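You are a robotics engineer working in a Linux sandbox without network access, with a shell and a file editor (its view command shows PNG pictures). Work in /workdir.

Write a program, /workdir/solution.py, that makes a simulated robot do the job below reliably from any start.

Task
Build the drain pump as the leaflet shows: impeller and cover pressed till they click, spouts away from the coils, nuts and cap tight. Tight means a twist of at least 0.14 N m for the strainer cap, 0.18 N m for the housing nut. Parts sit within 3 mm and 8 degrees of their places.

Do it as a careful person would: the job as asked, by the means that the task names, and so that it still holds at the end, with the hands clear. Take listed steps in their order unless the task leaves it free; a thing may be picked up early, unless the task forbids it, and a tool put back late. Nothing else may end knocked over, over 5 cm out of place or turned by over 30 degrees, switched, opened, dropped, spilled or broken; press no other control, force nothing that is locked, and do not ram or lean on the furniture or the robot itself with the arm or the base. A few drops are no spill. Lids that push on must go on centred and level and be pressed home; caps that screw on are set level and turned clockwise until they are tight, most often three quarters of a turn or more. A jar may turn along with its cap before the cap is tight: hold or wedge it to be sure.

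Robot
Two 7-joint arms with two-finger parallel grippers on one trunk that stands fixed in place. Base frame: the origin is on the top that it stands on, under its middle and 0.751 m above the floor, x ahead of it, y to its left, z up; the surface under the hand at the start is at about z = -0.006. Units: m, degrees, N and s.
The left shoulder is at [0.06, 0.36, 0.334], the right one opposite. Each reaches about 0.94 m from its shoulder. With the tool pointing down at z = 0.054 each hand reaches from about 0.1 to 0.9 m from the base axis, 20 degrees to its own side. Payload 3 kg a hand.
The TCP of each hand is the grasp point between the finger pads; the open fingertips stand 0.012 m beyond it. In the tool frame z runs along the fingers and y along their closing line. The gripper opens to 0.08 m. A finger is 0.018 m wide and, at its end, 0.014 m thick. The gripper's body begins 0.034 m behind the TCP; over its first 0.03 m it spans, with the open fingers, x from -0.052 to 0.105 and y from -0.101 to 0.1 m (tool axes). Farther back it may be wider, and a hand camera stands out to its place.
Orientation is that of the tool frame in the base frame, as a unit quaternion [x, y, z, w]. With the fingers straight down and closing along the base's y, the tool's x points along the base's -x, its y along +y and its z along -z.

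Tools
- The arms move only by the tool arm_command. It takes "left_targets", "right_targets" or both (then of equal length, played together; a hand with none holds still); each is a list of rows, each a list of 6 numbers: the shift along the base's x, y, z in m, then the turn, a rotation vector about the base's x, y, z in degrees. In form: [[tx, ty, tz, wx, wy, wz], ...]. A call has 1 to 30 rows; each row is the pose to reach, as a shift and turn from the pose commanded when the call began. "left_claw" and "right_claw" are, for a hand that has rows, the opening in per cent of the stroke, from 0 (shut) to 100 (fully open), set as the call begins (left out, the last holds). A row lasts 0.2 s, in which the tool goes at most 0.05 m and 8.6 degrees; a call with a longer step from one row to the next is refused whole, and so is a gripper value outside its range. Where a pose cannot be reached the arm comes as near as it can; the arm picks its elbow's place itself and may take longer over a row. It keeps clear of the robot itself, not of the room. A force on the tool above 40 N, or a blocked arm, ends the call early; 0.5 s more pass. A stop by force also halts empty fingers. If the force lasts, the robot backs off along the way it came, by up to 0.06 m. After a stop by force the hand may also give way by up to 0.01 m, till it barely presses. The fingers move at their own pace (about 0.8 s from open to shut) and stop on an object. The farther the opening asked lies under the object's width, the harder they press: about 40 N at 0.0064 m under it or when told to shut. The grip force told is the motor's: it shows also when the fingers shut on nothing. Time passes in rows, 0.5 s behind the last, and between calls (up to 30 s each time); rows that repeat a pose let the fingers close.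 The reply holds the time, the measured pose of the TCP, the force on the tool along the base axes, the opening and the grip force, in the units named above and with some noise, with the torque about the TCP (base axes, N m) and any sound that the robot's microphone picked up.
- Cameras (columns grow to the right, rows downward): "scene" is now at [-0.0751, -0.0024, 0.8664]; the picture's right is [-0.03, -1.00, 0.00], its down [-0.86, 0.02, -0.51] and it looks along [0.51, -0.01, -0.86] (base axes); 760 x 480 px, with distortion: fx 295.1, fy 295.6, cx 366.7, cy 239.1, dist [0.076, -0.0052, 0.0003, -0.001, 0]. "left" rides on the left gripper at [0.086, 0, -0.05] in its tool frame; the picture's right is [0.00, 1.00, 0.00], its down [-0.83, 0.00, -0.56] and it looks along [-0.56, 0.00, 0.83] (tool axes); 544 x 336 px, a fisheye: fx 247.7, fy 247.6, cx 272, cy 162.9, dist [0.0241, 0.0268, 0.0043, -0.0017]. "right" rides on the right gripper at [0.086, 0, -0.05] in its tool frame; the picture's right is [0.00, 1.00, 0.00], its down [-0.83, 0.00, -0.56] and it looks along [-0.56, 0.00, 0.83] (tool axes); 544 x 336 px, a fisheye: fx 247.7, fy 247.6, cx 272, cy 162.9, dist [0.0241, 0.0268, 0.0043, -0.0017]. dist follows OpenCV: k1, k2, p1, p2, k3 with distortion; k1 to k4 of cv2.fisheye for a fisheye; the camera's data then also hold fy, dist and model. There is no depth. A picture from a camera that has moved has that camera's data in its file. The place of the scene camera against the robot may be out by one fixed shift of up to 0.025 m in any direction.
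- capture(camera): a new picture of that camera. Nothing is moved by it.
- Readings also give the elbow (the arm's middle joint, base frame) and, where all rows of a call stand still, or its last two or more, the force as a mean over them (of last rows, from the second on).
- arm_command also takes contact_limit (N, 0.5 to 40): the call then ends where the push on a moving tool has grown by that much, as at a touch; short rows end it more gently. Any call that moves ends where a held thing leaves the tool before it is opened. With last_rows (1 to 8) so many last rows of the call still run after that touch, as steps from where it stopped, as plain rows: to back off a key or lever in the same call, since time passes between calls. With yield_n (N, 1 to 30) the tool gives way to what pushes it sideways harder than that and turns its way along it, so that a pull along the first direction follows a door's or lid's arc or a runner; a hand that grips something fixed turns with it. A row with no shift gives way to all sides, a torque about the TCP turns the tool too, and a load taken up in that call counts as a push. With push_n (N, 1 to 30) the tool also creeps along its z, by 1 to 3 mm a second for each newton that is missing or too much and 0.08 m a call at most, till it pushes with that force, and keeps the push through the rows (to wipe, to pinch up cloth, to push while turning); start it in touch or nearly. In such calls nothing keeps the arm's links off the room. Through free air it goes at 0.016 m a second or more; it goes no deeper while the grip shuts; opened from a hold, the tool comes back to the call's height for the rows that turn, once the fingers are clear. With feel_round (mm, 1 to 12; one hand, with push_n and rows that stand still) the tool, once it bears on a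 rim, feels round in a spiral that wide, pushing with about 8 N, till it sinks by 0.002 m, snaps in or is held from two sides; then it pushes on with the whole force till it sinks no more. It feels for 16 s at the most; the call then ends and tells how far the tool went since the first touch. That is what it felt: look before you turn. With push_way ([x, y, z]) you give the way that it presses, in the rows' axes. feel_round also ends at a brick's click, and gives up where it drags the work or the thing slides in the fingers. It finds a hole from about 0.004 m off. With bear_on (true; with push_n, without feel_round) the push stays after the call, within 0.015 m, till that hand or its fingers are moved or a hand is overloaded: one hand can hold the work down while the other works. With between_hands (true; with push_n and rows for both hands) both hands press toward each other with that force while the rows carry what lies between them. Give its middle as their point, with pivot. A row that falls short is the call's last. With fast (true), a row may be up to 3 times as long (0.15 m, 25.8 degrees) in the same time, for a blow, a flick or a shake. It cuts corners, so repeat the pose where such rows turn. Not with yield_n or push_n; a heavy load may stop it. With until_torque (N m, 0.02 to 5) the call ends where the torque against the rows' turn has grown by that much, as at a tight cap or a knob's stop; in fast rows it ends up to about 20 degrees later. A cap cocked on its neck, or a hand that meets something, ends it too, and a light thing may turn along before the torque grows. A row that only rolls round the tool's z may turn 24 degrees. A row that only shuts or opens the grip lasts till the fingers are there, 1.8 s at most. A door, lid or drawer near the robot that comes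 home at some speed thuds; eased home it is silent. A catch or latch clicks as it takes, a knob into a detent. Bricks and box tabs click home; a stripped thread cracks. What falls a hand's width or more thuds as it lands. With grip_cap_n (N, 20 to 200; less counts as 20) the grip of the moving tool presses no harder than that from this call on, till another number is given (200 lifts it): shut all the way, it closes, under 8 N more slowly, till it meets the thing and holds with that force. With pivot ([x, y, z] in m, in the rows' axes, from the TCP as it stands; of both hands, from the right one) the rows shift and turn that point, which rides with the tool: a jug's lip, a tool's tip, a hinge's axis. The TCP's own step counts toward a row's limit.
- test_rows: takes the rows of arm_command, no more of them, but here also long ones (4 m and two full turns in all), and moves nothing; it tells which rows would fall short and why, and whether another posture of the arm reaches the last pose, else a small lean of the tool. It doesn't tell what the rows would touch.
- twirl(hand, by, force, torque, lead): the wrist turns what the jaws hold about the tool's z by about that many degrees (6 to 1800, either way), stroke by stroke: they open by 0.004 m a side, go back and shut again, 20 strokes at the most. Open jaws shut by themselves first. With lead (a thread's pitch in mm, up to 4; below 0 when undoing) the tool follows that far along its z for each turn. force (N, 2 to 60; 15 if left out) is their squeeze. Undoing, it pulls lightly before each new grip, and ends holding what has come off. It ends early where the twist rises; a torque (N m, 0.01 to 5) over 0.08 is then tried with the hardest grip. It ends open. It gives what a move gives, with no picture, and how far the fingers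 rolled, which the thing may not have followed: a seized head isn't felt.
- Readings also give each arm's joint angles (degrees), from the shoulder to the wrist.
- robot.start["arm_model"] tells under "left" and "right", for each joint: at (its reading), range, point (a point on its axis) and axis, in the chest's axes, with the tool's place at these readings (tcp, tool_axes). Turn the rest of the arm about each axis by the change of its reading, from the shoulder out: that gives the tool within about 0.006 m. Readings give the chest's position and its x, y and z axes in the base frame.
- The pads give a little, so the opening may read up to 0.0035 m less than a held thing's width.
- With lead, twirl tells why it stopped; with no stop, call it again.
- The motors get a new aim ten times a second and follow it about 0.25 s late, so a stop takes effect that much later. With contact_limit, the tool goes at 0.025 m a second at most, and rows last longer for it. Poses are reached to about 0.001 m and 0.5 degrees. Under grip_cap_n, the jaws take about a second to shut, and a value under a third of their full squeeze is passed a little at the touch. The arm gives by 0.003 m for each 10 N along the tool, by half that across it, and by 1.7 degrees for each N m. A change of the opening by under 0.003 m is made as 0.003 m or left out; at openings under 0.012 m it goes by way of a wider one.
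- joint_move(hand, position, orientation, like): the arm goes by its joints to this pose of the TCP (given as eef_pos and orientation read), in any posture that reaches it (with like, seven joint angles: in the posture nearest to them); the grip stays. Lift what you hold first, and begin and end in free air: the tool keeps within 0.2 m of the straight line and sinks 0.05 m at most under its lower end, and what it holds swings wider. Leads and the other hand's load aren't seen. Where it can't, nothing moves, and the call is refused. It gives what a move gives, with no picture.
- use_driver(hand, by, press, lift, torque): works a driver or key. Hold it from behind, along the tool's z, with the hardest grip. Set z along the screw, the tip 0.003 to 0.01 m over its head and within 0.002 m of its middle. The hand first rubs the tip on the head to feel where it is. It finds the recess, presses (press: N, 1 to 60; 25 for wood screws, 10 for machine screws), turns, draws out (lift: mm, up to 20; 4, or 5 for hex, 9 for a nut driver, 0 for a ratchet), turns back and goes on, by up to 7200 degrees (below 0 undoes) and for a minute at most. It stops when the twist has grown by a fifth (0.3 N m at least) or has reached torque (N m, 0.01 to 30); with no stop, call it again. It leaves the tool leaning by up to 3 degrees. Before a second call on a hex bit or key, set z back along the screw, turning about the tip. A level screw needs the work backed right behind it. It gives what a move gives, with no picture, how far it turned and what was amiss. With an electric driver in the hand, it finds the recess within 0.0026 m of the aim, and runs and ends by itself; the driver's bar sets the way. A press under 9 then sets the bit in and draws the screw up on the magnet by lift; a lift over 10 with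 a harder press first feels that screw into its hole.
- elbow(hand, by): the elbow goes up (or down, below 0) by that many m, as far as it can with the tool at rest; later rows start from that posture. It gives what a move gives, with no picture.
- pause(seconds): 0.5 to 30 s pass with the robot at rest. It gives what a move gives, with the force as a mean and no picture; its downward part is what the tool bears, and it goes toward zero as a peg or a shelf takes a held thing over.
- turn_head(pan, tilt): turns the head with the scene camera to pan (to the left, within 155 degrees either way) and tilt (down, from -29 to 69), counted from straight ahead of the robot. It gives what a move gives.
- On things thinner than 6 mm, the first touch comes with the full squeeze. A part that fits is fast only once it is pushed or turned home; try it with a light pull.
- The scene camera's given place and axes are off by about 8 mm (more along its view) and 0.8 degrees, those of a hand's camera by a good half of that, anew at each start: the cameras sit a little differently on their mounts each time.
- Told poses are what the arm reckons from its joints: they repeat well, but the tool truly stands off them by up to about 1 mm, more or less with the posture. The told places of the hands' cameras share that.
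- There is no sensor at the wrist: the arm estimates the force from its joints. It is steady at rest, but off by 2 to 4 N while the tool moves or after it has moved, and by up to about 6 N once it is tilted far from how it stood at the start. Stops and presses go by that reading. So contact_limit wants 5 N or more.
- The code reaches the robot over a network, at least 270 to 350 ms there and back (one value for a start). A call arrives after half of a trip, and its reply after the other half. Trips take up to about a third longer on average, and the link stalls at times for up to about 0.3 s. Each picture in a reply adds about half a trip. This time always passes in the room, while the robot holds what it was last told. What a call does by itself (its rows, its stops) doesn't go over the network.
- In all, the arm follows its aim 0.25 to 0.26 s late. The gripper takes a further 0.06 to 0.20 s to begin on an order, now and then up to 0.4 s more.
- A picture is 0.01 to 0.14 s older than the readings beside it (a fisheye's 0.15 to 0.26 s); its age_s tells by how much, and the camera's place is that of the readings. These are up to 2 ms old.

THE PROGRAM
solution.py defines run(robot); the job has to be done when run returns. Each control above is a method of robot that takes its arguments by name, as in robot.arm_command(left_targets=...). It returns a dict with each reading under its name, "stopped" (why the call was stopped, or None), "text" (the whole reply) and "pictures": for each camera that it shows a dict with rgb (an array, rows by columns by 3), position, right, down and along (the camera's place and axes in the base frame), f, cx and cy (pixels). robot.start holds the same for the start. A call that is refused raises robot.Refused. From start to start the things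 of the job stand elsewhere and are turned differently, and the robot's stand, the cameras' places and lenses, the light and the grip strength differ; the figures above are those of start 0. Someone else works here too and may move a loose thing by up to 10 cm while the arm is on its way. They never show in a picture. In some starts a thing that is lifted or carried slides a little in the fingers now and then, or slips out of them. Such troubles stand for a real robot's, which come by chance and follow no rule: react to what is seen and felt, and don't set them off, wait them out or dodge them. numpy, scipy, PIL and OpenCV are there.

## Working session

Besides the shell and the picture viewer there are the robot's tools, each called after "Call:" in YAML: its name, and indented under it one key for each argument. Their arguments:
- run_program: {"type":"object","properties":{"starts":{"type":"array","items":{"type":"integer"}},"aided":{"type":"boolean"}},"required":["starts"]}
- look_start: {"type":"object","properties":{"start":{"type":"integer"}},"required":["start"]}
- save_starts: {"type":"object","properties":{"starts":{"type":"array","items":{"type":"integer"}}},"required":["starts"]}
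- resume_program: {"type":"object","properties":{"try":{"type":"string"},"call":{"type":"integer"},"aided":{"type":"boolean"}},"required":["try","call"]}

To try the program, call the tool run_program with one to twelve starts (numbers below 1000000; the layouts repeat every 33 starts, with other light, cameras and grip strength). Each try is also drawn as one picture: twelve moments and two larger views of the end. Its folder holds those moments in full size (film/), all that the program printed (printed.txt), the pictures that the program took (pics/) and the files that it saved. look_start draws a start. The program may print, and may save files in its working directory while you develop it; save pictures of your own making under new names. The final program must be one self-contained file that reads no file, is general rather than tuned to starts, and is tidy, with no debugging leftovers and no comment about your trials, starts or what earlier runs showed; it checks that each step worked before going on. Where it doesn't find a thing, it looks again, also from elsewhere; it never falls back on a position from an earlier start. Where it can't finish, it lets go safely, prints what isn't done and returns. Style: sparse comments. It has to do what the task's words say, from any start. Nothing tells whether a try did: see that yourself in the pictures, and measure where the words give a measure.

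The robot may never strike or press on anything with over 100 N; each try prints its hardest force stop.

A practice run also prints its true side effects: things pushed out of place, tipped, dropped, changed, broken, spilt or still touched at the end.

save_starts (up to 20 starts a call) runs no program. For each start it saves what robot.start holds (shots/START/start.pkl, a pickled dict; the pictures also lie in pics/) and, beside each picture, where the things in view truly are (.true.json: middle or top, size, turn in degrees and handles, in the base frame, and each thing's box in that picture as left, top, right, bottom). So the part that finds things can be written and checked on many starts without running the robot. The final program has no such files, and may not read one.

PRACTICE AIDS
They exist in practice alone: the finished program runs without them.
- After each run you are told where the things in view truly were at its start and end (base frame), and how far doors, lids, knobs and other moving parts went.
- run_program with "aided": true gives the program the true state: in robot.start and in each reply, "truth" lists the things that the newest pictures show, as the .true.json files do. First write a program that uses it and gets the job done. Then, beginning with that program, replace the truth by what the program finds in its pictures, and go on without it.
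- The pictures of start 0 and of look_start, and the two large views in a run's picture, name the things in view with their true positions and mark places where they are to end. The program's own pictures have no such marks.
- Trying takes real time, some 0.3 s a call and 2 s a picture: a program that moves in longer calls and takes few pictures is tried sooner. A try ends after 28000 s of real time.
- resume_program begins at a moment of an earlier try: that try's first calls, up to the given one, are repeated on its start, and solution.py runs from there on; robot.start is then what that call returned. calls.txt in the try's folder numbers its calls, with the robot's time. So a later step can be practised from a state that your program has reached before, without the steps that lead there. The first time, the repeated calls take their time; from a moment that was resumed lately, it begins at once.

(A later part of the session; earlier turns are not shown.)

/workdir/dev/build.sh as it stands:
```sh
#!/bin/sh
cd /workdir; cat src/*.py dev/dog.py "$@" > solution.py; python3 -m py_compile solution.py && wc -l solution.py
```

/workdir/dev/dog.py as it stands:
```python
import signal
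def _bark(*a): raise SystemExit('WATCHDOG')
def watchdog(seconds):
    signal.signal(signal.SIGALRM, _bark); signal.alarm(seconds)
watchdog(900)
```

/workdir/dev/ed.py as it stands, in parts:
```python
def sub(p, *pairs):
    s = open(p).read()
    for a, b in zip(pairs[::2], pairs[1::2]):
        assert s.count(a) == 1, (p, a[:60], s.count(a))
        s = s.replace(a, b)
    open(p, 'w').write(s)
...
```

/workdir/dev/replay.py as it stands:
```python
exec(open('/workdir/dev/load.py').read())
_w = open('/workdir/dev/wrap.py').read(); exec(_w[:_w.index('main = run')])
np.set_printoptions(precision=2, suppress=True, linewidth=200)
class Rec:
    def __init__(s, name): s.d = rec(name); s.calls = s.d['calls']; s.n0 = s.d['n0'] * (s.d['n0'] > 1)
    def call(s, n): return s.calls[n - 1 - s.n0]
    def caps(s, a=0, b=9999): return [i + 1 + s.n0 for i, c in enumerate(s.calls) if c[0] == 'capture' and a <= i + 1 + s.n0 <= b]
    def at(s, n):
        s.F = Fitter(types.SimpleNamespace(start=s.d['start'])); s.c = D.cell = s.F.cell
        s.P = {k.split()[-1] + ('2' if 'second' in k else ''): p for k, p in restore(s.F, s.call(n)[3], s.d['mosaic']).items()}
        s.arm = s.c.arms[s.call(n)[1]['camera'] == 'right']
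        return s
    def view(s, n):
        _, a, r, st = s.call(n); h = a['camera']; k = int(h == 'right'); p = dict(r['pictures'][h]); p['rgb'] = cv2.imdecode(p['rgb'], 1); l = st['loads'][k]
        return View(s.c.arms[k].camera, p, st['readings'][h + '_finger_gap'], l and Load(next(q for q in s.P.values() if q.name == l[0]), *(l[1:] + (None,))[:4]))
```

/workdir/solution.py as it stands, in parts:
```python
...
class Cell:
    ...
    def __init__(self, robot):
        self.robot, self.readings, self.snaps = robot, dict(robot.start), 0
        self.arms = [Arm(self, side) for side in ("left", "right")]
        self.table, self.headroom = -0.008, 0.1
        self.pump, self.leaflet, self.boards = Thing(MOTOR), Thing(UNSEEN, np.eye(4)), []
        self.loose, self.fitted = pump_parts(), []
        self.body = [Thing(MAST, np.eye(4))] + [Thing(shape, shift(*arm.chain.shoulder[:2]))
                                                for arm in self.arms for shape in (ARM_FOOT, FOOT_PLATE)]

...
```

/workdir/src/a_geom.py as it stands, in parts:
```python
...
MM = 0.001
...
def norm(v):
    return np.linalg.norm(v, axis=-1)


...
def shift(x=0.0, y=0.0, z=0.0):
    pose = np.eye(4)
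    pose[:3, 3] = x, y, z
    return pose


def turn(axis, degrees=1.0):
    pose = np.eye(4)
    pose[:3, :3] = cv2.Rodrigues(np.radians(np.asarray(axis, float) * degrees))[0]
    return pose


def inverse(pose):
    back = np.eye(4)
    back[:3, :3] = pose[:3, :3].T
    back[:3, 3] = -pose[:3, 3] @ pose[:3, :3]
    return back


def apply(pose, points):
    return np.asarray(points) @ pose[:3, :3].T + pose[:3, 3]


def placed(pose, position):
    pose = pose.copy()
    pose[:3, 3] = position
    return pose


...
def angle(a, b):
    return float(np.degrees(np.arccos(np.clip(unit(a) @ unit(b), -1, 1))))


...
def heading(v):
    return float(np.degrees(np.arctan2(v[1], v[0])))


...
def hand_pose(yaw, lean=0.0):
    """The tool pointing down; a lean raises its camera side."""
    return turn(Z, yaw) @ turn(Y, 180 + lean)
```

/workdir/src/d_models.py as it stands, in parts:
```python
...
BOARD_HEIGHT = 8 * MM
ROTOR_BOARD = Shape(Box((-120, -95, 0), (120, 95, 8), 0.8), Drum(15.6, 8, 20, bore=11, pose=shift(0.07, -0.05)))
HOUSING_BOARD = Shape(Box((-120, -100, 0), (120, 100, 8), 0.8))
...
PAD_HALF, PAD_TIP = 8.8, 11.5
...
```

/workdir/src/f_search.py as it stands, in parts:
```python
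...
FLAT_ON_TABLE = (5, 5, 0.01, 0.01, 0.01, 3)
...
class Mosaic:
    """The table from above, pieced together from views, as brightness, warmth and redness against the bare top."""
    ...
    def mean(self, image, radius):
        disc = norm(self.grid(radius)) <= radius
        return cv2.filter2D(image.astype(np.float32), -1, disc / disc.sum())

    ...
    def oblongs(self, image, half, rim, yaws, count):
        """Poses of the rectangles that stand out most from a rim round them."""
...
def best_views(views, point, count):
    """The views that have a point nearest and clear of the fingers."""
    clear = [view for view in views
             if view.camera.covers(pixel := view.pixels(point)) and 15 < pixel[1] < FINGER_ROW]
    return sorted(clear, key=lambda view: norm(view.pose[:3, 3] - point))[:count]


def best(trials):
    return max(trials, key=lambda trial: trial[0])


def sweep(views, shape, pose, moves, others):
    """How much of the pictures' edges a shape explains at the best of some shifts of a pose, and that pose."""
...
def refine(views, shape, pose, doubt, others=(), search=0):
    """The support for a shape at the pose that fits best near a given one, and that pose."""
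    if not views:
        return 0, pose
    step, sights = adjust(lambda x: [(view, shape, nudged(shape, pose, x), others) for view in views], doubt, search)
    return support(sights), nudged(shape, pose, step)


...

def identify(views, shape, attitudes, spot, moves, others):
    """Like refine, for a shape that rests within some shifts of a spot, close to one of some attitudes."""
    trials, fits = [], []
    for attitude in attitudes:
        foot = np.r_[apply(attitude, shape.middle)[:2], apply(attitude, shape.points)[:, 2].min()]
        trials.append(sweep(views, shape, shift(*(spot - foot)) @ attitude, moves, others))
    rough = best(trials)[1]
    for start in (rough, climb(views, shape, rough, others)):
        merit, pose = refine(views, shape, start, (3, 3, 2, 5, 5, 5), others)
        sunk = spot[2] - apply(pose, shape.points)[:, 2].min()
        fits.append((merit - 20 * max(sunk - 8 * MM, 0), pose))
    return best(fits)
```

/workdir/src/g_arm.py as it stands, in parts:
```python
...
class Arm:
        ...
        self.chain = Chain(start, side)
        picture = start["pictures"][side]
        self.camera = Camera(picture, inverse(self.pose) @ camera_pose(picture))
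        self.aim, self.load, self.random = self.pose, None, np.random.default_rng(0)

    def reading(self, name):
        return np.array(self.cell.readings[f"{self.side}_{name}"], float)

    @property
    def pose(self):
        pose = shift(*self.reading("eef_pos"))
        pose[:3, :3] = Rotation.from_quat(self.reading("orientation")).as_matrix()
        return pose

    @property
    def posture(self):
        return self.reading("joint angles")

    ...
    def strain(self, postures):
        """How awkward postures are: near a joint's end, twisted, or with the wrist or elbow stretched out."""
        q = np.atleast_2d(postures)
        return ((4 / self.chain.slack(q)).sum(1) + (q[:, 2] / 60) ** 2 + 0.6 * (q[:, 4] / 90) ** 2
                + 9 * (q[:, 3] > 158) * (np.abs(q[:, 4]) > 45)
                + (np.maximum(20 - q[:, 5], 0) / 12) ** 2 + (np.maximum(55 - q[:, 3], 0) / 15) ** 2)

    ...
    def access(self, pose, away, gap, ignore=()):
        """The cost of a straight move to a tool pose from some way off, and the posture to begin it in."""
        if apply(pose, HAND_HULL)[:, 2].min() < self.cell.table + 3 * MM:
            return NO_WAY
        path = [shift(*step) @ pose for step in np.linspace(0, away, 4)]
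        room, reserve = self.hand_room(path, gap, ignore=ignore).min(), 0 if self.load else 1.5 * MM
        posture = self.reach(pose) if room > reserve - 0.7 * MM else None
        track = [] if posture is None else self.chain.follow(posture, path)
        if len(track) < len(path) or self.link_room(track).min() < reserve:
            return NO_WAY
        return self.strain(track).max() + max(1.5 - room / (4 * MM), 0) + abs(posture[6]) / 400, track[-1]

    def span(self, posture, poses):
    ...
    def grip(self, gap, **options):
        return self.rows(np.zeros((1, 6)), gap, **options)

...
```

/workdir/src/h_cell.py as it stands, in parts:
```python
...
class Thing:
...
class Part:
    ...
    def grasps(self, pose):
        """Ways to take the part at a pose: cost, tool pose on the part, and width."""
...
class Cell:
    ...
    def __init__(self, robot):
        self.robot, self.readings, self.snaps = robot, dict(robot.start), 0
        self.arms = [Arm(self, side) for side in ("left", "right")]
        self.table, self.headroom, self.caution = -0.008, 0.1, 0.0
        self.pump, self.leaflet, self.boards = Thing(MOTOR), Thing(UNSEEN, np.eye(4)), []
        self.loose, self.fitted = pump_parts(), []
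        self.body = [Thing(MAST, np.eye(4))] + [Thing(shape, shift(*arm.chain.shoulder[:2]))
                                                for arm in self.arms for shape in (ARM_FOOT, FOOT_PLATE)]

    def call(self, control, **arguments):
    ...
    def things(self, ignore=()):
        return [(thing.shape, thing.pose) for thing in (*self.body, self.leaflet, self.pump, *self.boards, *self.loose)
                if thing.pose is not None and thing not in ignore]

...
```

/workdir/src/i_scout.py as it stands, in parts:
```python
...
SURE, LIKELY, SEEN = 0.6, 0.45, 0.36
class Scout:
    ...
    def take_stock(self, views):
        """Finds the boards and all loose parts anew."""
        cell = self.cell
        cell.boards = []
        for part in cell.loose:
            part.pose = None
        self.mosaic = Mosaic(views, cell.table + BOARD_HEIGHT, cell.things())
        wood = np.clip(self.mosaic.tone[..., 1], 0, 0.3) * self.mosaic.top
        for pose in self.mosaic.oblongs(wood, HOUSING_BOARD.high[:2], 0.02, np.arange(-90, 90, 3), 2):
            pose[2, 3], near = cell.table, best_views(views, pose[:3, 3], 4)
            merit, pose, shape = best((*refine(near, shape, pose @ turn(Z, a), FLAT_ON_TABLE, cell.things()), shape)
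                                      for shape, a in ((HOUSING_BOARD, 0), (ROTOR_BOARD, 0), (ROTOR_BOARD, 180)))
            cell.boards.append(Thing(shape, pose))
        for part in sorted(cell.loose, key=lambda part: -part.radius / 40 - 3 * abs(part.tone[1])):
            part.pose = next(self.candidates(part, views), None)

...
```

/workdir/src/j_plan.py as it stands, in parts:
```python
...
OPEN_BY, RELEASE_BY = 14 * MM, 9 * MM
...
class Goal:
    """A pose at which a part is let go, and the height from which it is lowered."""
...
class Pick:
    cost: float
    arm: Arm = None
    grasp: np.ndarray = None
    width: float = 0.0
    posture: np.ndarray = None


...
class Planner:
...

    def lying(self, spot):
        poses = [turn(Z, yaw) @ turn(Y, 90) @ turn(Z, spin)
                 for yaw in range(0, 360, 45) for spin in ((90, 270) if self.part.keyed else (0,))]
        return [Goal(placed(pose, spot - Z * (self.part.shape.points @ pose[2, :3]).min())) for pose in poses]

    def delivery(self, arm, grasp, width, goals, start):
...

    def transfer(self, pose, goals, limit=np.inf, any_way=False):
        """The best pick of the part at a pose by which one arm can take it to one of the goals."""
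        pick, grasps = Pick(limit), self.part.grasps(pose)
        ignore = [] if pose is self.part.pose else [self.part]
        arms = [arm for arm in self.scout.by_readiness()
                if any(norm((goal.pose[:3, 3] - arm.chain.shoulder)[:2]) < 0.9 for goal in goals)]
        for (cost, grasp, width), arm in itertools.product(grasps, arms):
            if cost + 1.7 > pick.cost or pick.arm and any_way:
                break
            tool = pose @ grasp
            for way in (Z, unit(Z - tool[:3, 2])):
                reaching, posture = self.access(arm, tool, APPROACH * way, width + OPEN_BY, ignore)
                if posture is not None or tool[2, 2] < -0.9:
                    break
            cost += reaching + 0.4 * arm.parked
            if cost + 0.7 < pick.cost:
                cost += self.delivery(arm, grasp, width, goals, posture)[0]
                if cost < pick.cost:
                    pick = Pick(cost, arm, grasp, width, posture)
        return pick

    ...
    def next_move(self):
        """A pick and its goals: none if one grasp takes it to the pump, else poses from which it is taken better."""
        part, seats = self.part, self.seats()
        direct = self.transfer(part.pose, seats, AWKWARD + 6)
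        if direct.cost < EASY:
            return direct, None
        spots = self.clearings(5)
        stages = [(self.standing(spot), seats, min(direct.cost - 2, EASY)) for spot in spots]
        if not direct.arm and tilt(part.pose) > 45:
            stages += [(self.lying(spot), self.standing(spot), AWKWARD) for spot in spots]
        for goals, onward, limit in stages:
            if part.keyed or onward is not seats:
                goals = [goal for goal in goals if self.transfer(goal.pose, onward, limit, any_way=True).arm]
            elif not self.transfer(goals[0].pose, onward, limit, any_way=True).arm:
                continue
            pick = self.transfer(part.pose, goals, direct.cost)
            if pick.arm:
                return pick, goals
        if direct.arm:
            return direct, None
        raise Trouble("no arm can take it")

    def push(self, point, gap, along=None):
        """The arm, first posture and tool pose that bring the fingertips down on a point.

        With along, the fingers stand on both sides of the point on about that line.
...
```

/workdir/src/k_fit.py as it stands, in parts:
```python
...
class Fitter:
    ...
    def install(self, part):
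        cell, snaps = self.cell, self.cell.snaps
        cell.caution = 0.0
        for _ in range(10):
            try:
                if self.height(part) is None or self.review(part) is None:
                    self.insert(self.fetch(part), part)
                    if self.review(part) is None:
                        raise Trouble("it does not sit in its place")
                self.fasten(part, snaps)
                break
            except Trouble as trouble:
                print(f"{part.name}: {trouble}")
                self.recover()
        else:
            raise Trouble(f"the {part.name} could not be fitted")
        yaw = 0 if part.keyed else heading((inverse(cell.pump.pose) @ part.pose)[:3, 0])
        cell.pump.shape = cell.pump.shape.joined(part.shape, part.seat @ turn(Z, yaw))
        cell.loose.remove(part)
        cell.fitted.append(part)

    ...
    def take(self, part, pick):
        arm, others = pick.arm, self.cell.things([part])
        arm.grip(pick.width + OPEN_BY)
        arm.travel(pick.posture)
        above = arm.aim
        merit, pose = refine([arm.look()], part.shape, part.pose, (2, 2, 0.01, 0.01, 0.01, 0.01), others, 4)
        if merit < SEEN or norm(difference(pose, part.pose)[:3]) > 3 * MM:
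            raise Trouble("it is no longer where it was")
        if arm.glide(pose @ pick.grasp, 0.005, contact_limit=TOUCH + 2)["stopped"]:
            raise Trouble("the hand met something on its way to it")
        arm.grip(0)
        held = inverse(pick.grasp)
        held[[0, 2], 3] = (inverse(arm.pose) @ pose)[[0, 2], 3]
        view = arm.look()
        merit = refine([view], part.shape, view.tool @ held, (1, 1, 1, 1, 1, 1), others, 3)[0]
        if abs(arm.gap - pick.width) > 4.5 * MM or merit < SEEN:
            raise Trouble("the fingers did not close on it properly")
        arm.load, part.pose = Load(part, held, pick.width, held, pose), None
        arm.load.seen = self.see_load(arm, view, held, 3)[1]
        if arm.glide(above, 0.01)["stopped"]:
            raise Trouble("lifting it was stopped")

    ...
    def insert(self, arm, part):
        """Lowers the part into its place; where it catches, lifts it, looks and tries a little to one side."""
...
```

View /tmp/v.png

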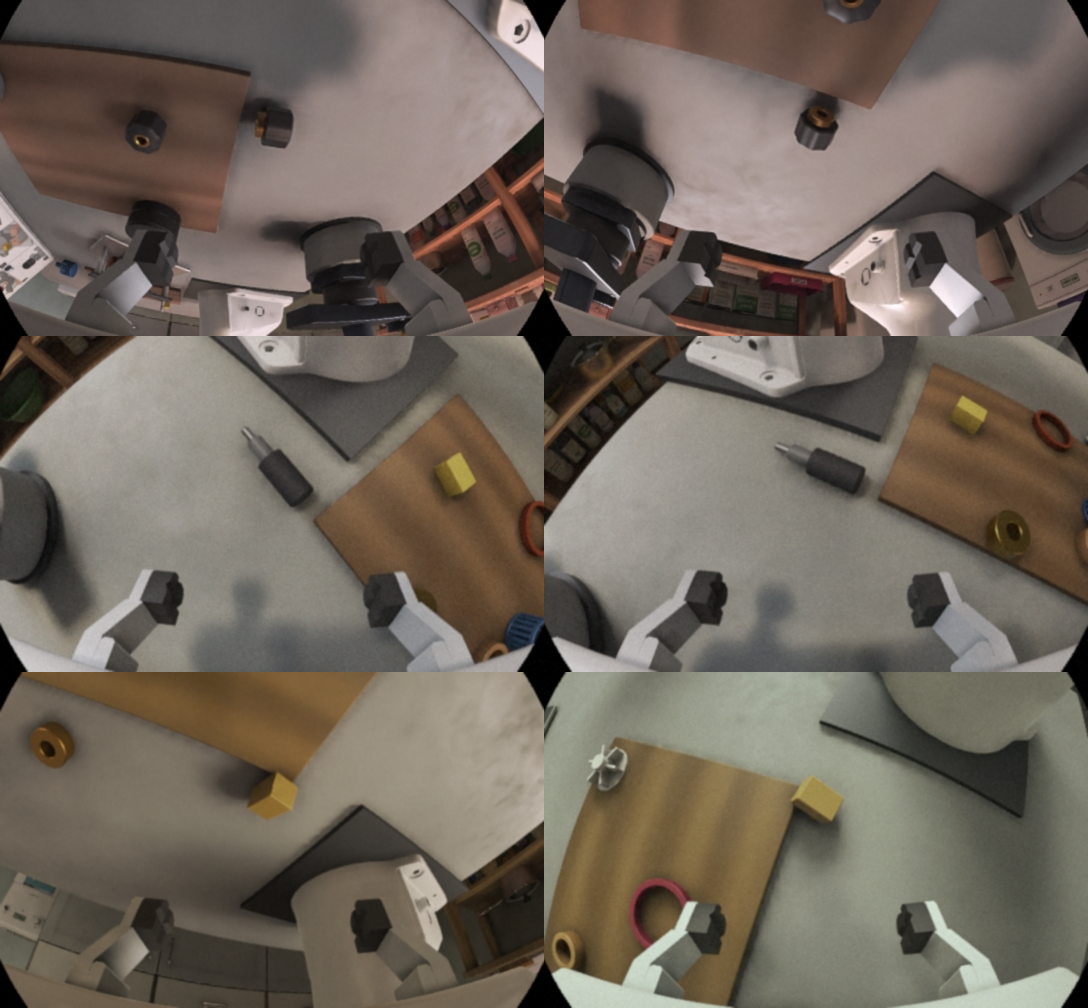

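```bash
cd /workdir; cat > dev/boards.py <<'E'
_n=__name__; __name__='x'
exec(open('/workdir/dev/bench.py').read())
def survey_views(R):
    caps = R.caps(); first = [n for n in caps if R.call(n)[3]['pump'] is None]
    last = next(n for n in caps if R.call(n)[3]['boards'])
    R.at(last); T = {}
    for n in first:
        for t in R.call(n)[2]['truth']: T[t['name'], tuple(np.round(t['centre'], 2)) if 'nut' in t['name'] else 0] = t
    return [R.view(n) for n in first], list(T.values())
if _n=='__main__':
  for nm in sys.argv[1:]:
    R = Rec(nm); views, T = survey_views(R); cell = R.c; cell.boards = []
    for p in cell.loose: p.pose = None
    m = Mosaic(views, cell.table + BOARD_HEIGHT, cell.things())
    wood = np.clip(m.tone[..., 1], 0, 0.3) * m.top; out = nm
    cv2.imwrite(f'/tmp/wood_{nm}.png', np.vstack([np.clip(m.tone[..., 1] * 400 + 60, 0, 255), m.top * 100 + m.seen * 50]))
    for pose in m.oblongs(wood, HOUSING_BOARD.high[:2], 0.02, np.arange(-90, 90, 3), 4):
        pose[2, 3], near = cell.table, best_views(views, pose[:3, 3], 4)
        merit, pose, shape = best((*refine(near, shape, pose @ turn(Z, a), FLAT_ON_TABLE, cell.things()), shape) for shape, a in ((HOUSING_BOARD, 0), (ROTOR_BOARD, 0), (ROTOR_BOARD, 180)))
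        t = min((t for t in T if 'board' in t['name']), key=lambda t: norm((pose[:3, 3] - t['centre'])[:2]))
        out += f" | {merit:.2f} {'R' if shape is ROTOR_BOARD else 'H'}{t['name'][0]} {norm((pose[:3, 3] - t['centre'])[:2]) / MM:.0f}"
    print(out, flush=True)
E
(python dev/boards.py 029_35 029_37 029_38 029_41 029_42 029_46 029_47 029_51 030_66 030_67 > /tmp/b1.txt 2>&1 &); python dev/boards.py 029_52 029_55 029_60 029_65 030_68 030_69 030_70 030_73 030_75 030_85; sleep 5; cat /tmp/b1.txt
```

```text
029_52 | 0.77 Rr 1 | 0.72 Hh 0 | 0.25 Rr 148 | 0.30 Rr 150
029_55 | 0.80 Hh 1 | 0.82 Rr 1 | 0.14 Rr 494 | 0.15 Hr 475
029_60 | 0.66 Rr 0 | 0.65 Hh 1 | 0.13 Hr 505 | 0.13 Rr 498
029_65 | 0.73 Rr 0 | 0.74 Hh 2 | 0.30 Hh 147 | 0.18 Rh 374
030_68 | 0.69 Hh 0 | 0.73 Rr 1 | 0.26 Rr 151 | 0.22 Rr 150
030_69 | 0.76 Rr 1 | 0.66 Hh 0 | 0.12 Rr 508 | 0.19 Rr 509
030_70 | 0.69 Rr 1 | 0.74 Hh 0 | 0.27 Rh 336 | 0.15 Rr 353
030_73 | 0.77 Rr 1 | 0.70 Hh 1 | 0.10 Rr 576 | 0.10 Rr 494
030_75 | 0.78 Rr 1 | 0.66 Hh 1 | 0.14 Rh 558 | 0.17 Rh 456
030_85 | 0.77 Rr 1 | 0.70 Hh 2 | 0.14 Hh 623 | 0.19 Rh 554
[ WARN:0@0.727] global loadsave.cpp:1063 imwrite_ Unsupported depth image for selected encoder is fallbacked to CV_8U.
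029_35 | 0.72 Hh 1 | 0.70 Rr 0 | 0.36 Rr 146 | 0.13 Hr 152
029_37 | 0.80 Rr 1 | 0.79 Hh 0 | 0.33 Rh 511 | 0.20 Hh 502
029_38 | 0.79 Rr 1 | 0.67 Hh 1 | 0.17 Hr 522 | 0.14 Rr 510
029_41 | 0.78 Rr 1 | 0.76 Hh 2 | 0.16 Rh 483 | 0.14 Hh 446
029_42 | 0.77 Rr 1 | 0.72 Hh 1 | 0.19 Rh 346 | 0.31 Hh 151
029_46 | 0.75 Rr 0 | 0.70 Hh 1 | 0.26 Rr 150 | 0.19 Rh 151
029_47 | 0.76 Hh 1 | 0.83 Rr 1 | 0.12 Rr 536 | 0.15 Rr 512
029_51 | 0.79 Rr 0 | 0.71 Hh 2 | 0.33 Hh 152 | 0.46 Rr 148
030_66 | 0.81 Rr 1 | 0.79 Hh 0 | 0.41 Hh 502 | 0.18 Hh 484
030_67 | 0.78 Rr 1 | 0.72 Hh 1 | 0.11 Rr 473 | 0.08 Rr 440[ WARN:0@0.737] global loadsave.cpp:1063 imwrite_ Unsupported depth image for selected encoder is fallbacked to CV_8U.
```

View /tmp/wood_029_52.png

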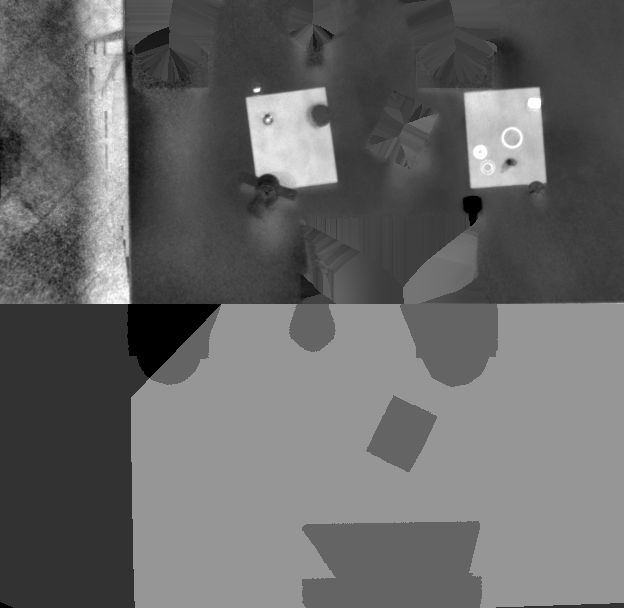

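```bash
cd /workdir; python - <<'E'
import sys; sys.path.insert(0,'dev')
from ed import *
sub('src/i_scout.py', "np.arange(-90, 90, 3), 2):", "np.arange(-90, 90, 3), 3):",
    "            cell.boards.append(Thing(shape, pose))\n", "            if merit > LIKELY and len(cell.boards) < 2:\n                cell.boards.append(Thing(shape, pose))\n")
sub('src/h_cell.py', '''    @property
    def seat(self):''', '''    def pinches(self, pose):
        """Like grasps, but wherever the pads meet the part at opposite points: good enough to move it aside."""
        skin, found = apply(pose, self.shape.skin(1.5 * MM)), []
        zero = heading(pose[:3, 2] if abs(pose[2, 2]) < 0.6 else pose[:3, 0])
        for share, yaw, lean, lift in itertools.product((1, 0.5), range(0, 360, 15), range(-45, 46, 15), (0, 3, 6)):
            hand = placed(hand_pose(zero + yaw, lean), apply(pose, share * self.shape.middle * Z))
            hand[2, 3] = max(hand[2, 3], skin[:, 2].min() + (PAD_TIP + 3) * MM) + lift * MM
            local = apply(inverse(hand), skin)
            local = local[(np.abs(local[:, 0]) < PAD_HALF) & (local[:, 2] < PAD_TIP - 2 * MM)]
            if len(local):
                a, b = (local[np.abs(local[:, 1] - end(local[:, 1])) < 0.3 * MM].mean(0) for end in (min, max))
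                width, askew = b[1] - a[1], angle(b - a, Y)
                if askew < 17 and 0.01 < width < 0.07 and min(a[2], b[2]) < (PAD_TIP - 3) * MM:
                    grasp = inverse(pose) @ hand @ shift(y=(a[1] + b[1]) / 2)
                    found.append(((lean / 28) ** 2 + askew / 10 + lift / 6, grasp, width))
        return sorted(found, key=lambda grasp: grasp[0])

    @property
    def seat(self):'''.replace("(np.abs(local[:, 0]) < PAD_HALF) & (local[:, 2] < PAD_TIP - 2 * MM)", "(np.abs(local[:, 0]) < PAD_HALF * MM) & (local[:, 2] < PAD_TIP * MM)"),
 "self.table, self.headroom, self.caution = -0.008, 0.1, 0.0", "self.table, self.headroom = -0.008, 0.1\n        self.caution, self.whim = 0.0, 0.0")
sub('src/g_arm.py', '''        return self.strain(track).max() + max(1.5 - room / (4 * MM), 0) + abs(posture[6]) / 400, track[-1]
''', '''        cost = self.strain(track).max() + max(1.5 - room / (4 * MM), 0) + abs(posture[6]) / 400
        return cost + self.cell.whim * self.random.random(), track[-1]
''')
sub('src/j_plan.py', '''    width: float = 0.0
    posture''', '''    width: float = 0.0
    opening: float = 0.0
    posture''',
'''    def lying(self, spot):
        poses = [turn(Z, yaw) @ turn(Y, 90) @ turn(Z, spin)
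                 for yaw in range(0, 360, 45) for spin in ((90, 270) if self.part.keyed else (0,))]
        return [Goal(placed(pose, spot - Z * (self.part.shape.points @ pose[2, :3]).min())) for pose in poses]
''', '''    def resting(self, spot, attitudes):
        poses = [turn(Z, yaw) @ attitude for yaw in range(0, 360, 45) for attitude in attitudes]
        return [Goal(shift(*(spot - footing(self.part.shape, pose))) @ pose) for pose in poses]

    def lying(self, spot):
        return self.resting(spot, [turn(Y, 90) @ turn(Z, spin) for spin in ((90, 270) if self.part.keyed else (0,))])
''',
'''    def transfer(self, pose, goals, limit=np.inf, any_way=False):''', '''    def transfer(self, pose, goals, limit=np.inf, any_way=False, rough=False):''',
'''        pick, grasps = Pick(limit), self.part.grasps(pose)
        ignore = [] if pose is self.part.pose else [self.part]
''', '''        grasps, play = (self.part.pinches(pose), RELEASE_BY) if rough else (self.part.grasps(pose), OPEN_BY)
        pick, ignore = Pick(limit), [] if pose is self.part.pose else [self.part]
''', "APPROACH * way, width + OPEN_BY, ignore)", "APPROACH * way, width + play, ignore)",
"Pick(cost, arm, grasp, width, posture)", "Pick(cost, arm, grasp, width, width + play, posture)",
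'''        if direct.arm:
            return direct, None
        raise''', '''        if direct.arm:
            return direct, None
        for goals in (self.resting(spot, [part.pose]) for spot in spots):
            pick = self.transfer(part.pose, goals, rough=True)
            if pick.arm:
                return pick, goals
        raise''')
sub('src/f_search.py', '''def identify(views''', '''def footing(shape, pose):
    """The point of the ground under the middle of a resting shape."""
    return np.r_[apply(pose, shape.middle)[:2], apply(pose, shape.points)[:, 2].min()]


def identify(views''', '''    trials, fits = [], []
    for attitude in attitudes:
        foot = np.r_[apply(attitude, shape.middle)[:2], apply(attitude, shape.points)[:, 2].min()]
        trials.append(sweep(views, shape, shift(*(spot - foot)) @ attitude, moves, others))
    rough = best(trials)[1]
''', '''    poses = [shift(*(spot - footing(shape, attitude))) @ attitude for attitude in attitudes]
    rough, fits = best(sweep(views, shape, pose, moves, others) for pose in poses)[1], []
''')
sub('src/k_fit.py', "arm.grip(pick.width + OPEN_BY)", "arm.grip(pick.opening)",
'''        for _ in range(10):
            try:
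''', '''        for attempt in range(10):
            cell.whim = min(attempt, 3)
            try:
''')
E
(timeout 560 python dev/plan2.py 029_41 21 5 > /tmp/p1.txt 2>&1 &); timeout 560 python dev/plan2.py 029_46 32 4 18; sleep 3; cat /tmp/p1.txt
```

```text
029_46: | bea ? | nut_ L126:7.4>_ L66:10.4> L6:1.8 sl60/0.3 | cov R47:5.2> L-24:4.8 98
32: | nut_ L90:3.6>_ R-60:8.3 sr55/0.3 | nut sr25/0.3 59
4: | nut sl60/0.5 | nut sr60/0.3 | str R-48:6.2 | cov_ L90:3.2>_ L-42:7.1 68
18: | nut sl60/0.4 | nut sr60/0.3 | cov_ L90:4.4>_ L138:6.7>_ R-48:6.9> L36:3.9 88
029_41: | rot_ R135:6.4>_ R-54:10.5> L12:2.4 | nut L30:7.1 sl60/0.3 | nut sr60/0.3 | cov R-12:3.1> L36:3.9 92
21: | rot_ L90:3.0>_ L-42:7.5> R12:2.6 | nut sr60/0.3 | nut sr60/0.4 80
5: | rot_ R90:4.0>_ L78:14.0> R6:2.4 | nut sl60/0.3 | nut R54:5.7 sr60/0.4 75
```

```bash
cd /workdir; dev/build.sh dev/wrap.py
```

```text
2113 solution.py
```

Call:
run_program:
  starts: [107,112,104,120,131,103,117,108,126,125,118,100]
  aided: true

```text
start 107: the program ran to its end; ended at 773 s after 345 calls; force stops 0; side effects: none; picture: runs/032_start107/film.png
truly, at the start (base frame, m): pump motor middle [0.348, 0.045, 0.038], turned -68.0 degrees; magnet rotor middle [0.124, 0.217, 0.007], turned -93.0 degrees; brass bearing middle [0.268, 0.221, 0.012], turned 123.0 degrees; red pump seal middle [0.33, 0.368, 0.01], turned -127.0 degrees; pump housing middle [0.379, -0.276, 0.045], turned 168.0 degrees; blue strainer middle [0.379, 0.284, 0.031], turned 9.0 degrees; white impeller middle [0.423, 0.403, 0.011], turned -87.0 degrees; strainer cap middle [0.204, -0.138, 0.02], turned 110.0 degrees; housing nut middle [0.005, -0.188, 0.009], turned -101.0 degrees; housing nut middle [0.205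, -0.242, 0.017], turned -54.0 degrees; yellow terminal cover middle [0.223, 0.317, 0.015], turned 166.0 degrees; pump leaflet middle [0.567, 0.148, 0.13], turned -96.0 degrees; rotor board middle [0.297, 0.299, 0.008], turned -94.0 degrees
truly, at the end (base frame, m): pump motor middle [0.348, 0.045, 0.038], turned -68.0 degrees; magnet rotor middle [0.158, -0.021, 0.008], turned -54.0 degrees; brass bearing middle [0.268, 0.221, 0.012], turned 123.0 degrees; red pump seal middle [0.33, 0.368, 0.01], turned -127.0 degrees; pump housing middle [0.379, -0.276, 0.045], turned 168.0 degrees; blue strainer middle [0.379, 0.284, 0.031], turned 9.0 degrees; white impeller middle [0.423, 0.403, 0.011], turned -87.0 degrees; strainer cap middle [0.204, -0.138, 0.02], turned 110.0 degrees; housing nut middle [0.005, -0.188, 0.009], turned -101.0 degrees; housing nut middle [0.205, -0.242, 0.017], turned -54.0 degrees; yellow terminal cover middle [0.223, 0.317, 0.015], turned 166.0 degrees
rotor: it is no longer where it was
rotor: the fingers did not close on it properly
rotor: the fingers did not close on it properly
rotor: the fingers did not close on it properly
rotor: the fingers did not close on it properly
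rotor: the fingers did not close on it properly
rotor: the fingers did not close on it properly
rotor: it is no longer where it was
rotor: the fingers did not close on it properly
rotor: the fingers did not close on it properly
Stopped: the rotor could not be fitted. Not done: rotor, bearing, impeller, seal, housing, first housing nut, second housing nut, strainer, strainer cap, terminal cover.

start 112: the program ran to its end; ended at 1593 s after 727 calls; force stops 0; side effects: none; picture: runs/032_start112/film.png
truly, at the start (base frame, m): pump motor middle [0.313, -0.116, 0.038], turned 15.0 degrees; magnet rotor middle [0.446, 0.173, 0.039], turned -119.0 degrees; brass bearing middle [0.3, 0.311, 0.004], turned -50.0 degrees; red pump seal middle [0.338, 0.221, 0.01], turned 42.0 degrees; pump housing middle [0.455, -0.398, 0.045], turned 152.0 degrees; blue strainer middle [0.467, 0.083, 0.026], turned -122.0 degrees; white impeller middle [0.261, 0.106, 0.015], turned 158.0 degrees; strainer cap middle [0.319, -0.256, 0.02], turned 33.0 degrees; housing nut middle [0.314, -0.398, 0.017], turned 159.0 degrees; housing nut middle [0.221, -0.365, 0.01], turned -75.0 degrees; yellow terminal cover middle [0.223, 0.287, 0.011], turned 84.0 degrees; pump leaflet middle [0.627, 0.052, 0.13], turned -86.0 degrees; housing board middle [0.364, -0.321, 0.002], turned -82.0 degrees; rotor board middle [0.343, 0.189, 0.008], turned -85.0 degrees
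truly, at the end (base frame, m): pump motor middle [0.312, -0.115, 0.038], turned 16.0 degrees; pump housing middle [0.304, -0.087, 0.097], turned 16.0 degrees; strainer cap middle [0.309, -0.103, 0.138], turned -25.0 degrees; housing nut middle [0.369, -0.086, 0.075], turned 84.0 degrees; housing nut middle [0.249, -0.12, 0.075], turned -98.0 degrees; yellow terminal cover middle [0.325, -0.161, 0.051], turned -164.0 degrees

start 104: the program ran to its end; ended at 1657 s after 750 calls; force stops 0; side effects: none; picture: runs/032_start104/film.png
truly, at the start (base frame, m): pump motor middle [0.349, -0.144, 0.035], turned -121.0 degrees; magnet rotor middle [0.132, 0.034, 0.004], turned -81.0 degrees; brass bearing middle [0.391, 0.234, 0.001], turned 114.0 degrees; red pump seal middle [0.297, 0.163, 0.007], turned -120.0 degrees; pump housing middle [0.379, -0.499, 0.042], turned -161.0 degrees; blue strainer middle [0.399, -0.011, 0.024], turned -59.0 degrees; white impeller middle [0.214, 0.236, 0.004], turned 108.0 degrees; strainer cap middle [0.453, -0.314, 0.013], turned -125.0 degrees; housing nut middle [0.278, -0.398, 0.014], turned 165.0 degrees; yellow terminal cover middle [0.329, 0.099, 0.012], turned 162.0 degrees; pump leaflet middle [0.606, -0.111, 0.127], turned -87.0 degrees; housing board middle [0.313, -0.397, -0.001], turned -88.0 degrees; rotor board middle [0.292, 0.084, 0.005], turned -83.0 degrees
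truly, at the end (base frame, m): pump motor middle [0.349, -0.143, 0.035], turned -121.0 degrees; pump housing middle [0.375, -0.159, 0.094], turned -121.0 degrees; strainer cap middle [0.36, -0.15, 0.135], turned -103.0 degrees; housing nut middle [0.328, -0.203, 0.072], turned -60.0 degrees; housing nut middle [0.392, -0.096, 0.072], turned 31.0 degrees; yellow terminal cover middle [0.308, -0.118, 0.048], turned 59.0 degrees
rotor: the fingers did not close on it properly
rotor: the fingers did not close on it properly
rotor: it is no longer where it was

start 120: the program ran to its end; ended at 571 s after 261 calls; force stops 0; side effects: none; picture: runs/032_start120/film.png
truly, at the start (base frame, m): pump motor middle [0.288, 0.175, 0.031], turned 10.0 degrees; magnet rotor middle [0.504, 0.358, 0.001], turned -125.0 degrees; brass bearing middle [0.218, 0.601, -0.003], turned -80.0 degrees; red pump seal middle [0.295, 0.593, 0.0], turned 79.0 degrees; pump housing middle [0.435, -0.031, 0.038], turned 36.0 degrees; blue strainer middle [0.429, 0.494, 0.024], turned 153.0 degrees; white impeller middle [0.362, 0.398, 0.008], turned 46.0 degrees; strainer cap middle [0.244, 0.031, 0.013], turned -97.0 degrees; housing nut middle [0.184, -0.093, 0.002], turned 59.0 degrees; housing nut middle [0.294, -0.049, 0.01], turned -52.0 degrees; yellow terminal cover middle [0.362, 0.569, 0.008], turned 109.0 degrees; rotor board middle [0.358, 0.484, 0.001], turned -92.0 degrees; pump leaflet middle [0.655, 0.276, 0.123], turned -91.0 degrees; housing board middle [0.337, -0.031, -0.005], turned -91.0 degrees
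truly, at the end (base frame, m): pump motor middle [0.288, 0.175, 0.031], turned 10.0 degrees; magnet rotor middle [0.5, 0.355, 0.0], turned -123.0 degrees; pump housing middle [0.435, -0.031, 0.038], turned 36.0 degrees; blue strainer middle [0.429, 0.494, 0.024], turned 153.0 degrees; white impeller middle [0.362, 0.398, 0.008], turned 46.0 degrees; strainer cap middle [0.244, 0.031, 0.013], turned -97.0 degrees; housing nut middle [0.184, -0.093, 0.002], turned 59.0 degrees; housing nut middle [0.294, -0.049, 0.01], turned -52.0 degrees
rotor: the fingers did not close on it properly
rotor: the fingers did not close on it properly
rotor: the fingers did not close on it properly
rotor: the fingers did not close on it properly
rotor: the fingers did not close on it properly
rotor: the fingers did not close on it properly
rotor: the fingers did not close on it properly
rotor: the fingers did not close on it properly
rotor: the fingers did not close on it properly
rotor: the fingers did not close on it properly
Stopped: the rotor could not be fitted. Not done: rotor, bearing, impeller, seal, housing, first housing nut, second housing nut, strainer, strainer cap, terminal cover.

start 131: the program ran to its end; ended at 1771 s after 866 calls; force stops 0; side effects: none; picture: runs/032_start131/film.png
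truly, at the start (base frame, m): pump motor middle [0.267, 0.253, 0.038], turned 135.0 degrees; magnet rotor middle [0.443, 0.41, 0.039], turned 109.0 degrees; brass bearing middle [0.203, 0.614, 0.004], turned -160.0 degrees; red pump seal middle [0.35, 0.591, 0.008], turned -108.0 degrees; pump housing middle [0.323, 0.024, 0.045], turned -99.0 degrees; blue strainer middle [0.253, 0.411, 0.031], turned 34.0 degrees; white impeller middle [0.443, 0.496, 0.015], turned -27.0 degrees; strainer cap middle [0.168, 0.081, 0.017], turned -35.0 degrees; housing nut middle [0.133, -0.055, 0.011], turned -96.0 degrees; housing nut middle [0.19, 0.011, 0.017], turned 174.0 degrees; yellow terminal cover middle [0.275, 0.582, 0.015], turned -75.0 degrees; rotor board middle [0.335, 0.484, 0.008], turned -95.0 degrees; pump leaflet middle [0.606, 0.243, 0.131], turned -91.0 degrees; housing board middle [0.286, -0.029, 0.002], turned -99.0 degrees
truly, at the end (base frame, m): pump motor middle [0.267, 0.252, 0.038], turned 135.0 degrees; pump housing middle [0.247, 0.231, 0.097], turned 135.0 degrees; strainer cap middle [0.259, 0.243, 0.139], turned -151.0 degrees; housing nut middle [0.214, 0.287, 0.075], turned 33.0 degrees; housing nut middle [0.302, 0.199, 0.075], turned 131.0 degrees; yellow terminal cover middle [0.301, 0.286, 0.051], turned -46.0 degrees
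second housing nut: lifting it was stopped

start 103: the program ran to its end; ended at 1467 s after 690 calls; force stops 0; side effects: none; picture: runs/032_start103/film.png
truly, at the start (base frame, m): pump motor middle [0.273, 0.098, 0.037], turned -26.0 degrees; magnet rotor middle [0.447, 0.415, 0.038], turned 158.0 degrees; brass bearing middle [0.464, 0.264, 0.007], turned 104.0 degrees; red pump seal middle [0.326, 0.395, 0.01], turned 141.0 degrees; pump housing middle [0.402, -0.201, 0.044], turned -172.0 degrees; blue strainer middle [0.214, 0.402, 0.027], turned 19.0 degrees; white impeller middle [0.31, 0.282, 0.014], turned -84.0 degrees; strainer cap middle [0.252, -0.063, 0.02], turned 19.0 degrees; housing nut middle [0.228, -0.183, 0.016], turned 120.0 degrees; housing nut middle [0.169, -0.23, 0.008], turned -88.0 degrees; yellow terminal cover middle [0.388, 0.473, 0.006], turned 164.0 degrees; pump leaflet middle [0.631, 0.08, 0.13], turned -94.0 degrees; rotor board middle [0.344, 0.364, 0.007], turned -100.0 degrees
truly, at the end (base frame, m): pump motor middle [0.273, 0.098, 0.037], turned -25.0 degrees; pump housing middle [0.285, 0.125, 0.096], turned -25.0 degrees; strainer cap middle [0.277, 0.109, 0.138], turned 84.0 degrees; housing nut middle [0.222, 0.136, 0.074], turned -163.0 degrees; housing nut middle [0.334, 0.083, 0.074], turned -10.0 degrees; yellow terminal cover middle [0.252, 0.054, 0.05], turned 155.0 degrees

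start 117: the program ran to its end; ended at 1574 s after 715 calls; force stops 0; side effects: none; picture: runs/032_start117/film.png
truly, at the start (base frame, m): pump motor middle [0.334, 0.117, 0.036], turned -53.0 degrees; magnet rotor middle [0.34, 0.287, 0.037], turned -109.0 degrees; brass bearing middle [0.442, 0.273, 0.002], turned 55.0 degrees; red pump seal middle [0.295, 0.346, 0.009], turned 8.0 degrees; pump housing middle [0.418, -0.09, 0.043], turned -68.0 degrees; blue strainer middle [0.286, 0.261, 0.029], turned 129.0 degrees; white impeller middle [0.393, 0.377, 0.013], turned 152.0 degrees; strainer cap middle [0.309, -0.152, 0.019], turned 95.0 degrees; housing nut middle [0.076, -0.187, 0.007], turned 7.0 degrees; housing nut middle [0.298, -0.247, 0.015], turned 123.0 degrees; yellow terminal cover middle [0.27, 0.449, 0.005], turned 13.0 degrees; pump leaflet middle [0.622, 0.087, 0.129], turned -89.0 degrees; rotor board middle [0.301, 0.33, 0.006], turned -89.0 degrees
truly, at the end (base frame, m): pump motor middle [0.334, 0.117, 0.036], turned -52.0 degrees; pump housing middle [0.357, 0.135, 0.095], turned -52.0 degrees; strainer cap middle [0.343, 0.125, 0.137], turned 73.0 degrees; housing nut middle [0.382, 0.076, 0.073], turned -71.0 degrees; housing nut middle [0.305, 0.173, 0.073], turned -16.0 degrees; yellow terminal cover middle [0.296, 0.087, 0.049], turned -52.0 degrees
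bearing: it is no longer where it was

start 108: the program ran to its end; ended at 1669 s after 819 calls; force stops 0; side effects: none; picture: runs/032_start108/film.png
truly, at the start (base frame, m): pump motor middle [0.252, 0.212, 0.035], turned 103.0 degrees; magnet rotor middle [0.383, 0.398, 0.036], turned -19.0 degrees; brass bearing middle [0.315, 0.434, 0.009], turned -45.0 degrees; red pump seal middle [0.311, 0.571, 0.007], turned 68.0 degrees; pump housing middle [0.435, -0.096, 0.042], turned -110.0 degrees; blue strainer middle [0.456, 0.516, 0.024], turned -114.0 degrees; white impeller middle [0.172, 0.535, 0.004], turned 30.0 degrees; strainer cap middle [0.418, 0.103, 0.009], turned -113.0 degrees; housing nut middle [0.153, 0.058, 0.007], turned -173.0 degrees; housing nut middle [0.285, -0.116, 0.014], turned 124.0 degrees; yellow terminal cover middle [0.267, 0.472, 0.012], turned 110.0 degrees; rotor board middle [0.32, 0.495, 0.005], turned -96.0 degrees; pump leaflet middle [0.585, 0.224, 0.127], turned -89.0 degrees; housing board middle [0.304, -0.042, -0.001], turned -73.0 degrees
truly, at the end (base frame, m): pump motor middle [0.251, 0.212, 0.035], turned 103.0 degrees; pump housing middle [0.222, 0.204, 0.094], turned 103.0 degrees; strainer cap middle [0.239, 0.208, 0.135], turned -34.0 degrees; housing nut middle [0.253, 0.148, 0.072], turned 149.0 degrees; housing nut middle [0.225, 0.269, 0.072], turned 135.0 degrees; yellow terminal cover middle [0.298, 0.223, 0.048], turned 103.0 degrees

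start 126: the program ran to its end; ended at 1667 s after 753 calls; force stops 0; side effects: none; picture: runs/032_start126/film.png
truly, at the start (base frame, m): pump motor middle [0.253, 0.185, 0.035], turned 72.0 degrees; magnet rotor middle [0.342, 0.412, 0.036], turned -37.0 degrees; brass bearing middle [0.402, 0.537, 0.001], turned -56.0 degrees; red pump seal middle [0.209, 0.458, 0.008], turned -25.0 degrees; pump housing middle [0.358, -0.01, 0.042], turned -37.0 degrees; blue strainer middle [0.338, 0.539, 0.02], turned -106.0 degrees; white impeller middle [0.317, 0.332, 0.012], turned -107.0 degrees; strainer cap middle [0.214, -0.037, 0.018], turned -118.0 degrees; housing nut middle [0.216, -0.149, 0.014], turned 22.0 degrees; housing nut middle [0.137, -0.192, 0.008], turned 106.0 degrees; yellow terminal cover middle [0.251, 0.538, 0.004], turned -172.0 degrees; pump leaflet middle [0.581, 0.179, 0.128], turned -91.0 degrees; housing board middle [0.29, -0.09, -0.001], turned -90.0 degrees; rotor board middle [0.291, 0.42, 0.005], turned -90.0 degrees
truly, at the end (base frame, m): pump motor middle [0.254, 0.185, 0.035], turned 69.0 degrees; pump housing middle [0.226, 0.196, 0.094], turned 68.0 degrees; strainer cap middle [0.242, 0.19, 0.136], turned -139.0 degrees; housing nut middle [0.219, 0.132, 0.072], turned -1.0 degrees; housing nut middle [0.265, 0.248, 0.072], turned 25.0 degrees; yellow terminal cover middle [0.299, 0.168, 0.049], turned 68.0 degrees
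seal: its place is out of reach with this grasp

start 125: the program ran to its end; ended at 880 s after 398 calls; force stops 0; side effects: none; picture: runs/032_start125/film.png
truly, at the start (base frame, m): pump motor middle [0.242, -0.209, 0.035], turned 92.0 degrees; magnet rotor middle [0.391, -0.089, 0.028], turned 9.0 degrees; brass bearing middle [0.432, 0.131, 0.006], turned -55.0 degrees; red pump seal middle [0.336, 0.152, 0.008], turned 47.0 degrees; pump housing middle [0.407, -0.437, 0.042], turned -126.0 degrees; blue strainer middle [0.178, 0.025, 0.028], turned -146.0 degrees; white impeller middle [0.416, 0.058, 0.012], turned -61.0 degrees; strainer cap middle [0.237, -0.401, 0.018], turned -90.0 degrees; housing nut middle [0.194, -0.535, 0.014], turned -68.0 degrees; housing nut middle [0.091, -0.518, 0.006], turned 111.0 degrees; yellow terminal cover middle [0.186, 0.125, 0.012], turned -158.0 degrees; pump leaflet middle [0.606, -0.263, 0.128], turned -91.0 degrees; rotor board middle [0.298, 0.075, 0.005], turned -91.0 degrees
truly, at the end (base frame, m): pump motor middle [0.242, -0.209, 0.035], turned 92.0 degrees; pump housing middle [0.212, -0.21, 0.094], turned 92.0 degrees; blue strainer middle [0.178, 0.025, 0.028], turned -146.0 degrees; white impeller middle [0.229, -0.21, 0.078], turned -73.0 degrees; strainer cap middle [0.237, -0.401, 0.018], turned -90.0 degrees; housing nut middle [0.194, -0.535, 0.014], turned -68.0 degrees; housing nut middle [0.152, -0.469, 0.006], turned 118.0 degrees; yellow terminal cover middle [0.186, 0.125, 0.012], turned -158.0 degrees
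housing: it was stopped above its place
first housing nut: no arm can take it
first housing nut: no arm can take it
first housing nut: no arm can take it
first housing nut: no arm can take it
first housing nut: no arm can take it
first housing nut: no arm can take it
first housing nut: no arm can take it
first housing nut: no arm can take it
first housing nut: no arm can take it
first housing nut: no arm can take it
Stopped: the first housing nut could not be fitted. Not done: first housing nut, second housing nut, strainer, strainer cap, terminal cover.

start 118: the program ran to its end; ended at 1737 s after 827 calls; force stops 0; side effects: none; picture: runs/032_start118/film.png
truly, at the start (base frame, m): pump motor middle [0.264, 0.224, 0.032], turned 154.0 degrees; magnet rotor middle [0.343, 0.491, 0.033], turned 138.0 degrees; brass bearing middle [0.318, 0.419, 0.006], turned -173.0 degrees; red pump seal middle [0.282, 0.498, 0.005], turned -173.0 degrees; pump housing middle [0.42, -0.117, 0.039], turned -110.0 degrees; blue strainer middle [0.457, 0.4, 0.01], turned 94.0 degrees; white impeller middle [0.413, 0.56, 0.006], turned 171.0 degrees; strainer cap middle [0.227, 0.019, 0.015], turned -50.0 degrees; housing nut middle [0.157, -0.141, 0.005], turned 101.0 degrees; housing nut middle [0.236, -0.112, 0.011], turned -45.0 degrees; yellow terminal cover middle [0.197, 0.555, 0.009], turned 86.0 degrees; rotor board middle [0.282, 0.481, 0.002], turned -86.0 degrees; pump leaflet middle [0.594, 0.199, 0.125], turned -89.0 degrees
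truly, at the end (base frame, m): pump motor middle [0.263, 0.225, 0.032], turned 151.0 degrees; pump housing middle [0.249, 0.199, 0.091], turned 152.0 degrees; strainer cap middle [0.257, 0.214, 0.133], turned -78.0 degrees; housing nut middle [0.203, 0.244, 0.069], turned 88.0 degrees; housing nut middle [0.311, 0.184, 0.069], turned -73.0 degrees; yellow terminal cover middle [0.287, 0.267, 0.045], turned -29.0 degrees
bearing: it is not home

start 100: the program ran to its end; ended at 1550 s after 729 calls; force stops 0; side effects: none; picture: runs/032_start100/film.png
truly, at the start (base frame, m): pump motor middle [0.268, -0.201, 0.038], turned -154.0 degrees; magnet rotor middle [0.156, 0.067, 0.031], turned 64.0 degrees; brass bearing middle [0.419, 0.077, 0.011], turned 120.0 degrees; red pump seal middle [0.277, 0.134, 0.011], turned -135.0 degrees; pump housing middle [0.46, -0.407, 0.045], turned -108.0 degrees; blue strainer middle [0.331, 0.021, 0.031], turned -8.0 degrees; white impeller middle [0.348, 0.176, 0.007], turned 100.0 degrees; strainer cap middle [0.4, -0.565, 0.021], turned 151.0 degrees; housing nut middle [0.22, -0.58, 0.009], turned -7.0 degrees; housing nut middle [0.307, -0.418, 0.017], turned 96.0 degrees; yellow terminal cover middle [0.203, 0.115, 0.015], turned 87.0 degrees; pump leaflet middle [0.617, -0.124, 0.131], turned -84.0 degrees; housing board middle [0.389, -0.472, 0.002], turned -102.0 degrees; rotor board middle [0.297, 0.05, 0.008], turned -84.0 degrees
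truly, at the end (base frame, m): pump motor middle [0.267, -0.202, 0.038], turned -157.0 degrees; pump housing middle [0.278, -0.229, 0.097], turned -157.0 degrees; strainer cap middle [0.272, -0.213, 0.139], turned -170.0 degrees; housing nut middle [0.329, -0.19, 0.075], turned 29.0 degrees; housing nut middle [0.214, -0.237, 0.075], turned 32.0 degrees; yellow terminal cover middle [0.248, -0.157, 0.052], turned -157.0 degrees
seal: it is not home
seal: it does not sit in the fingers as it did
```

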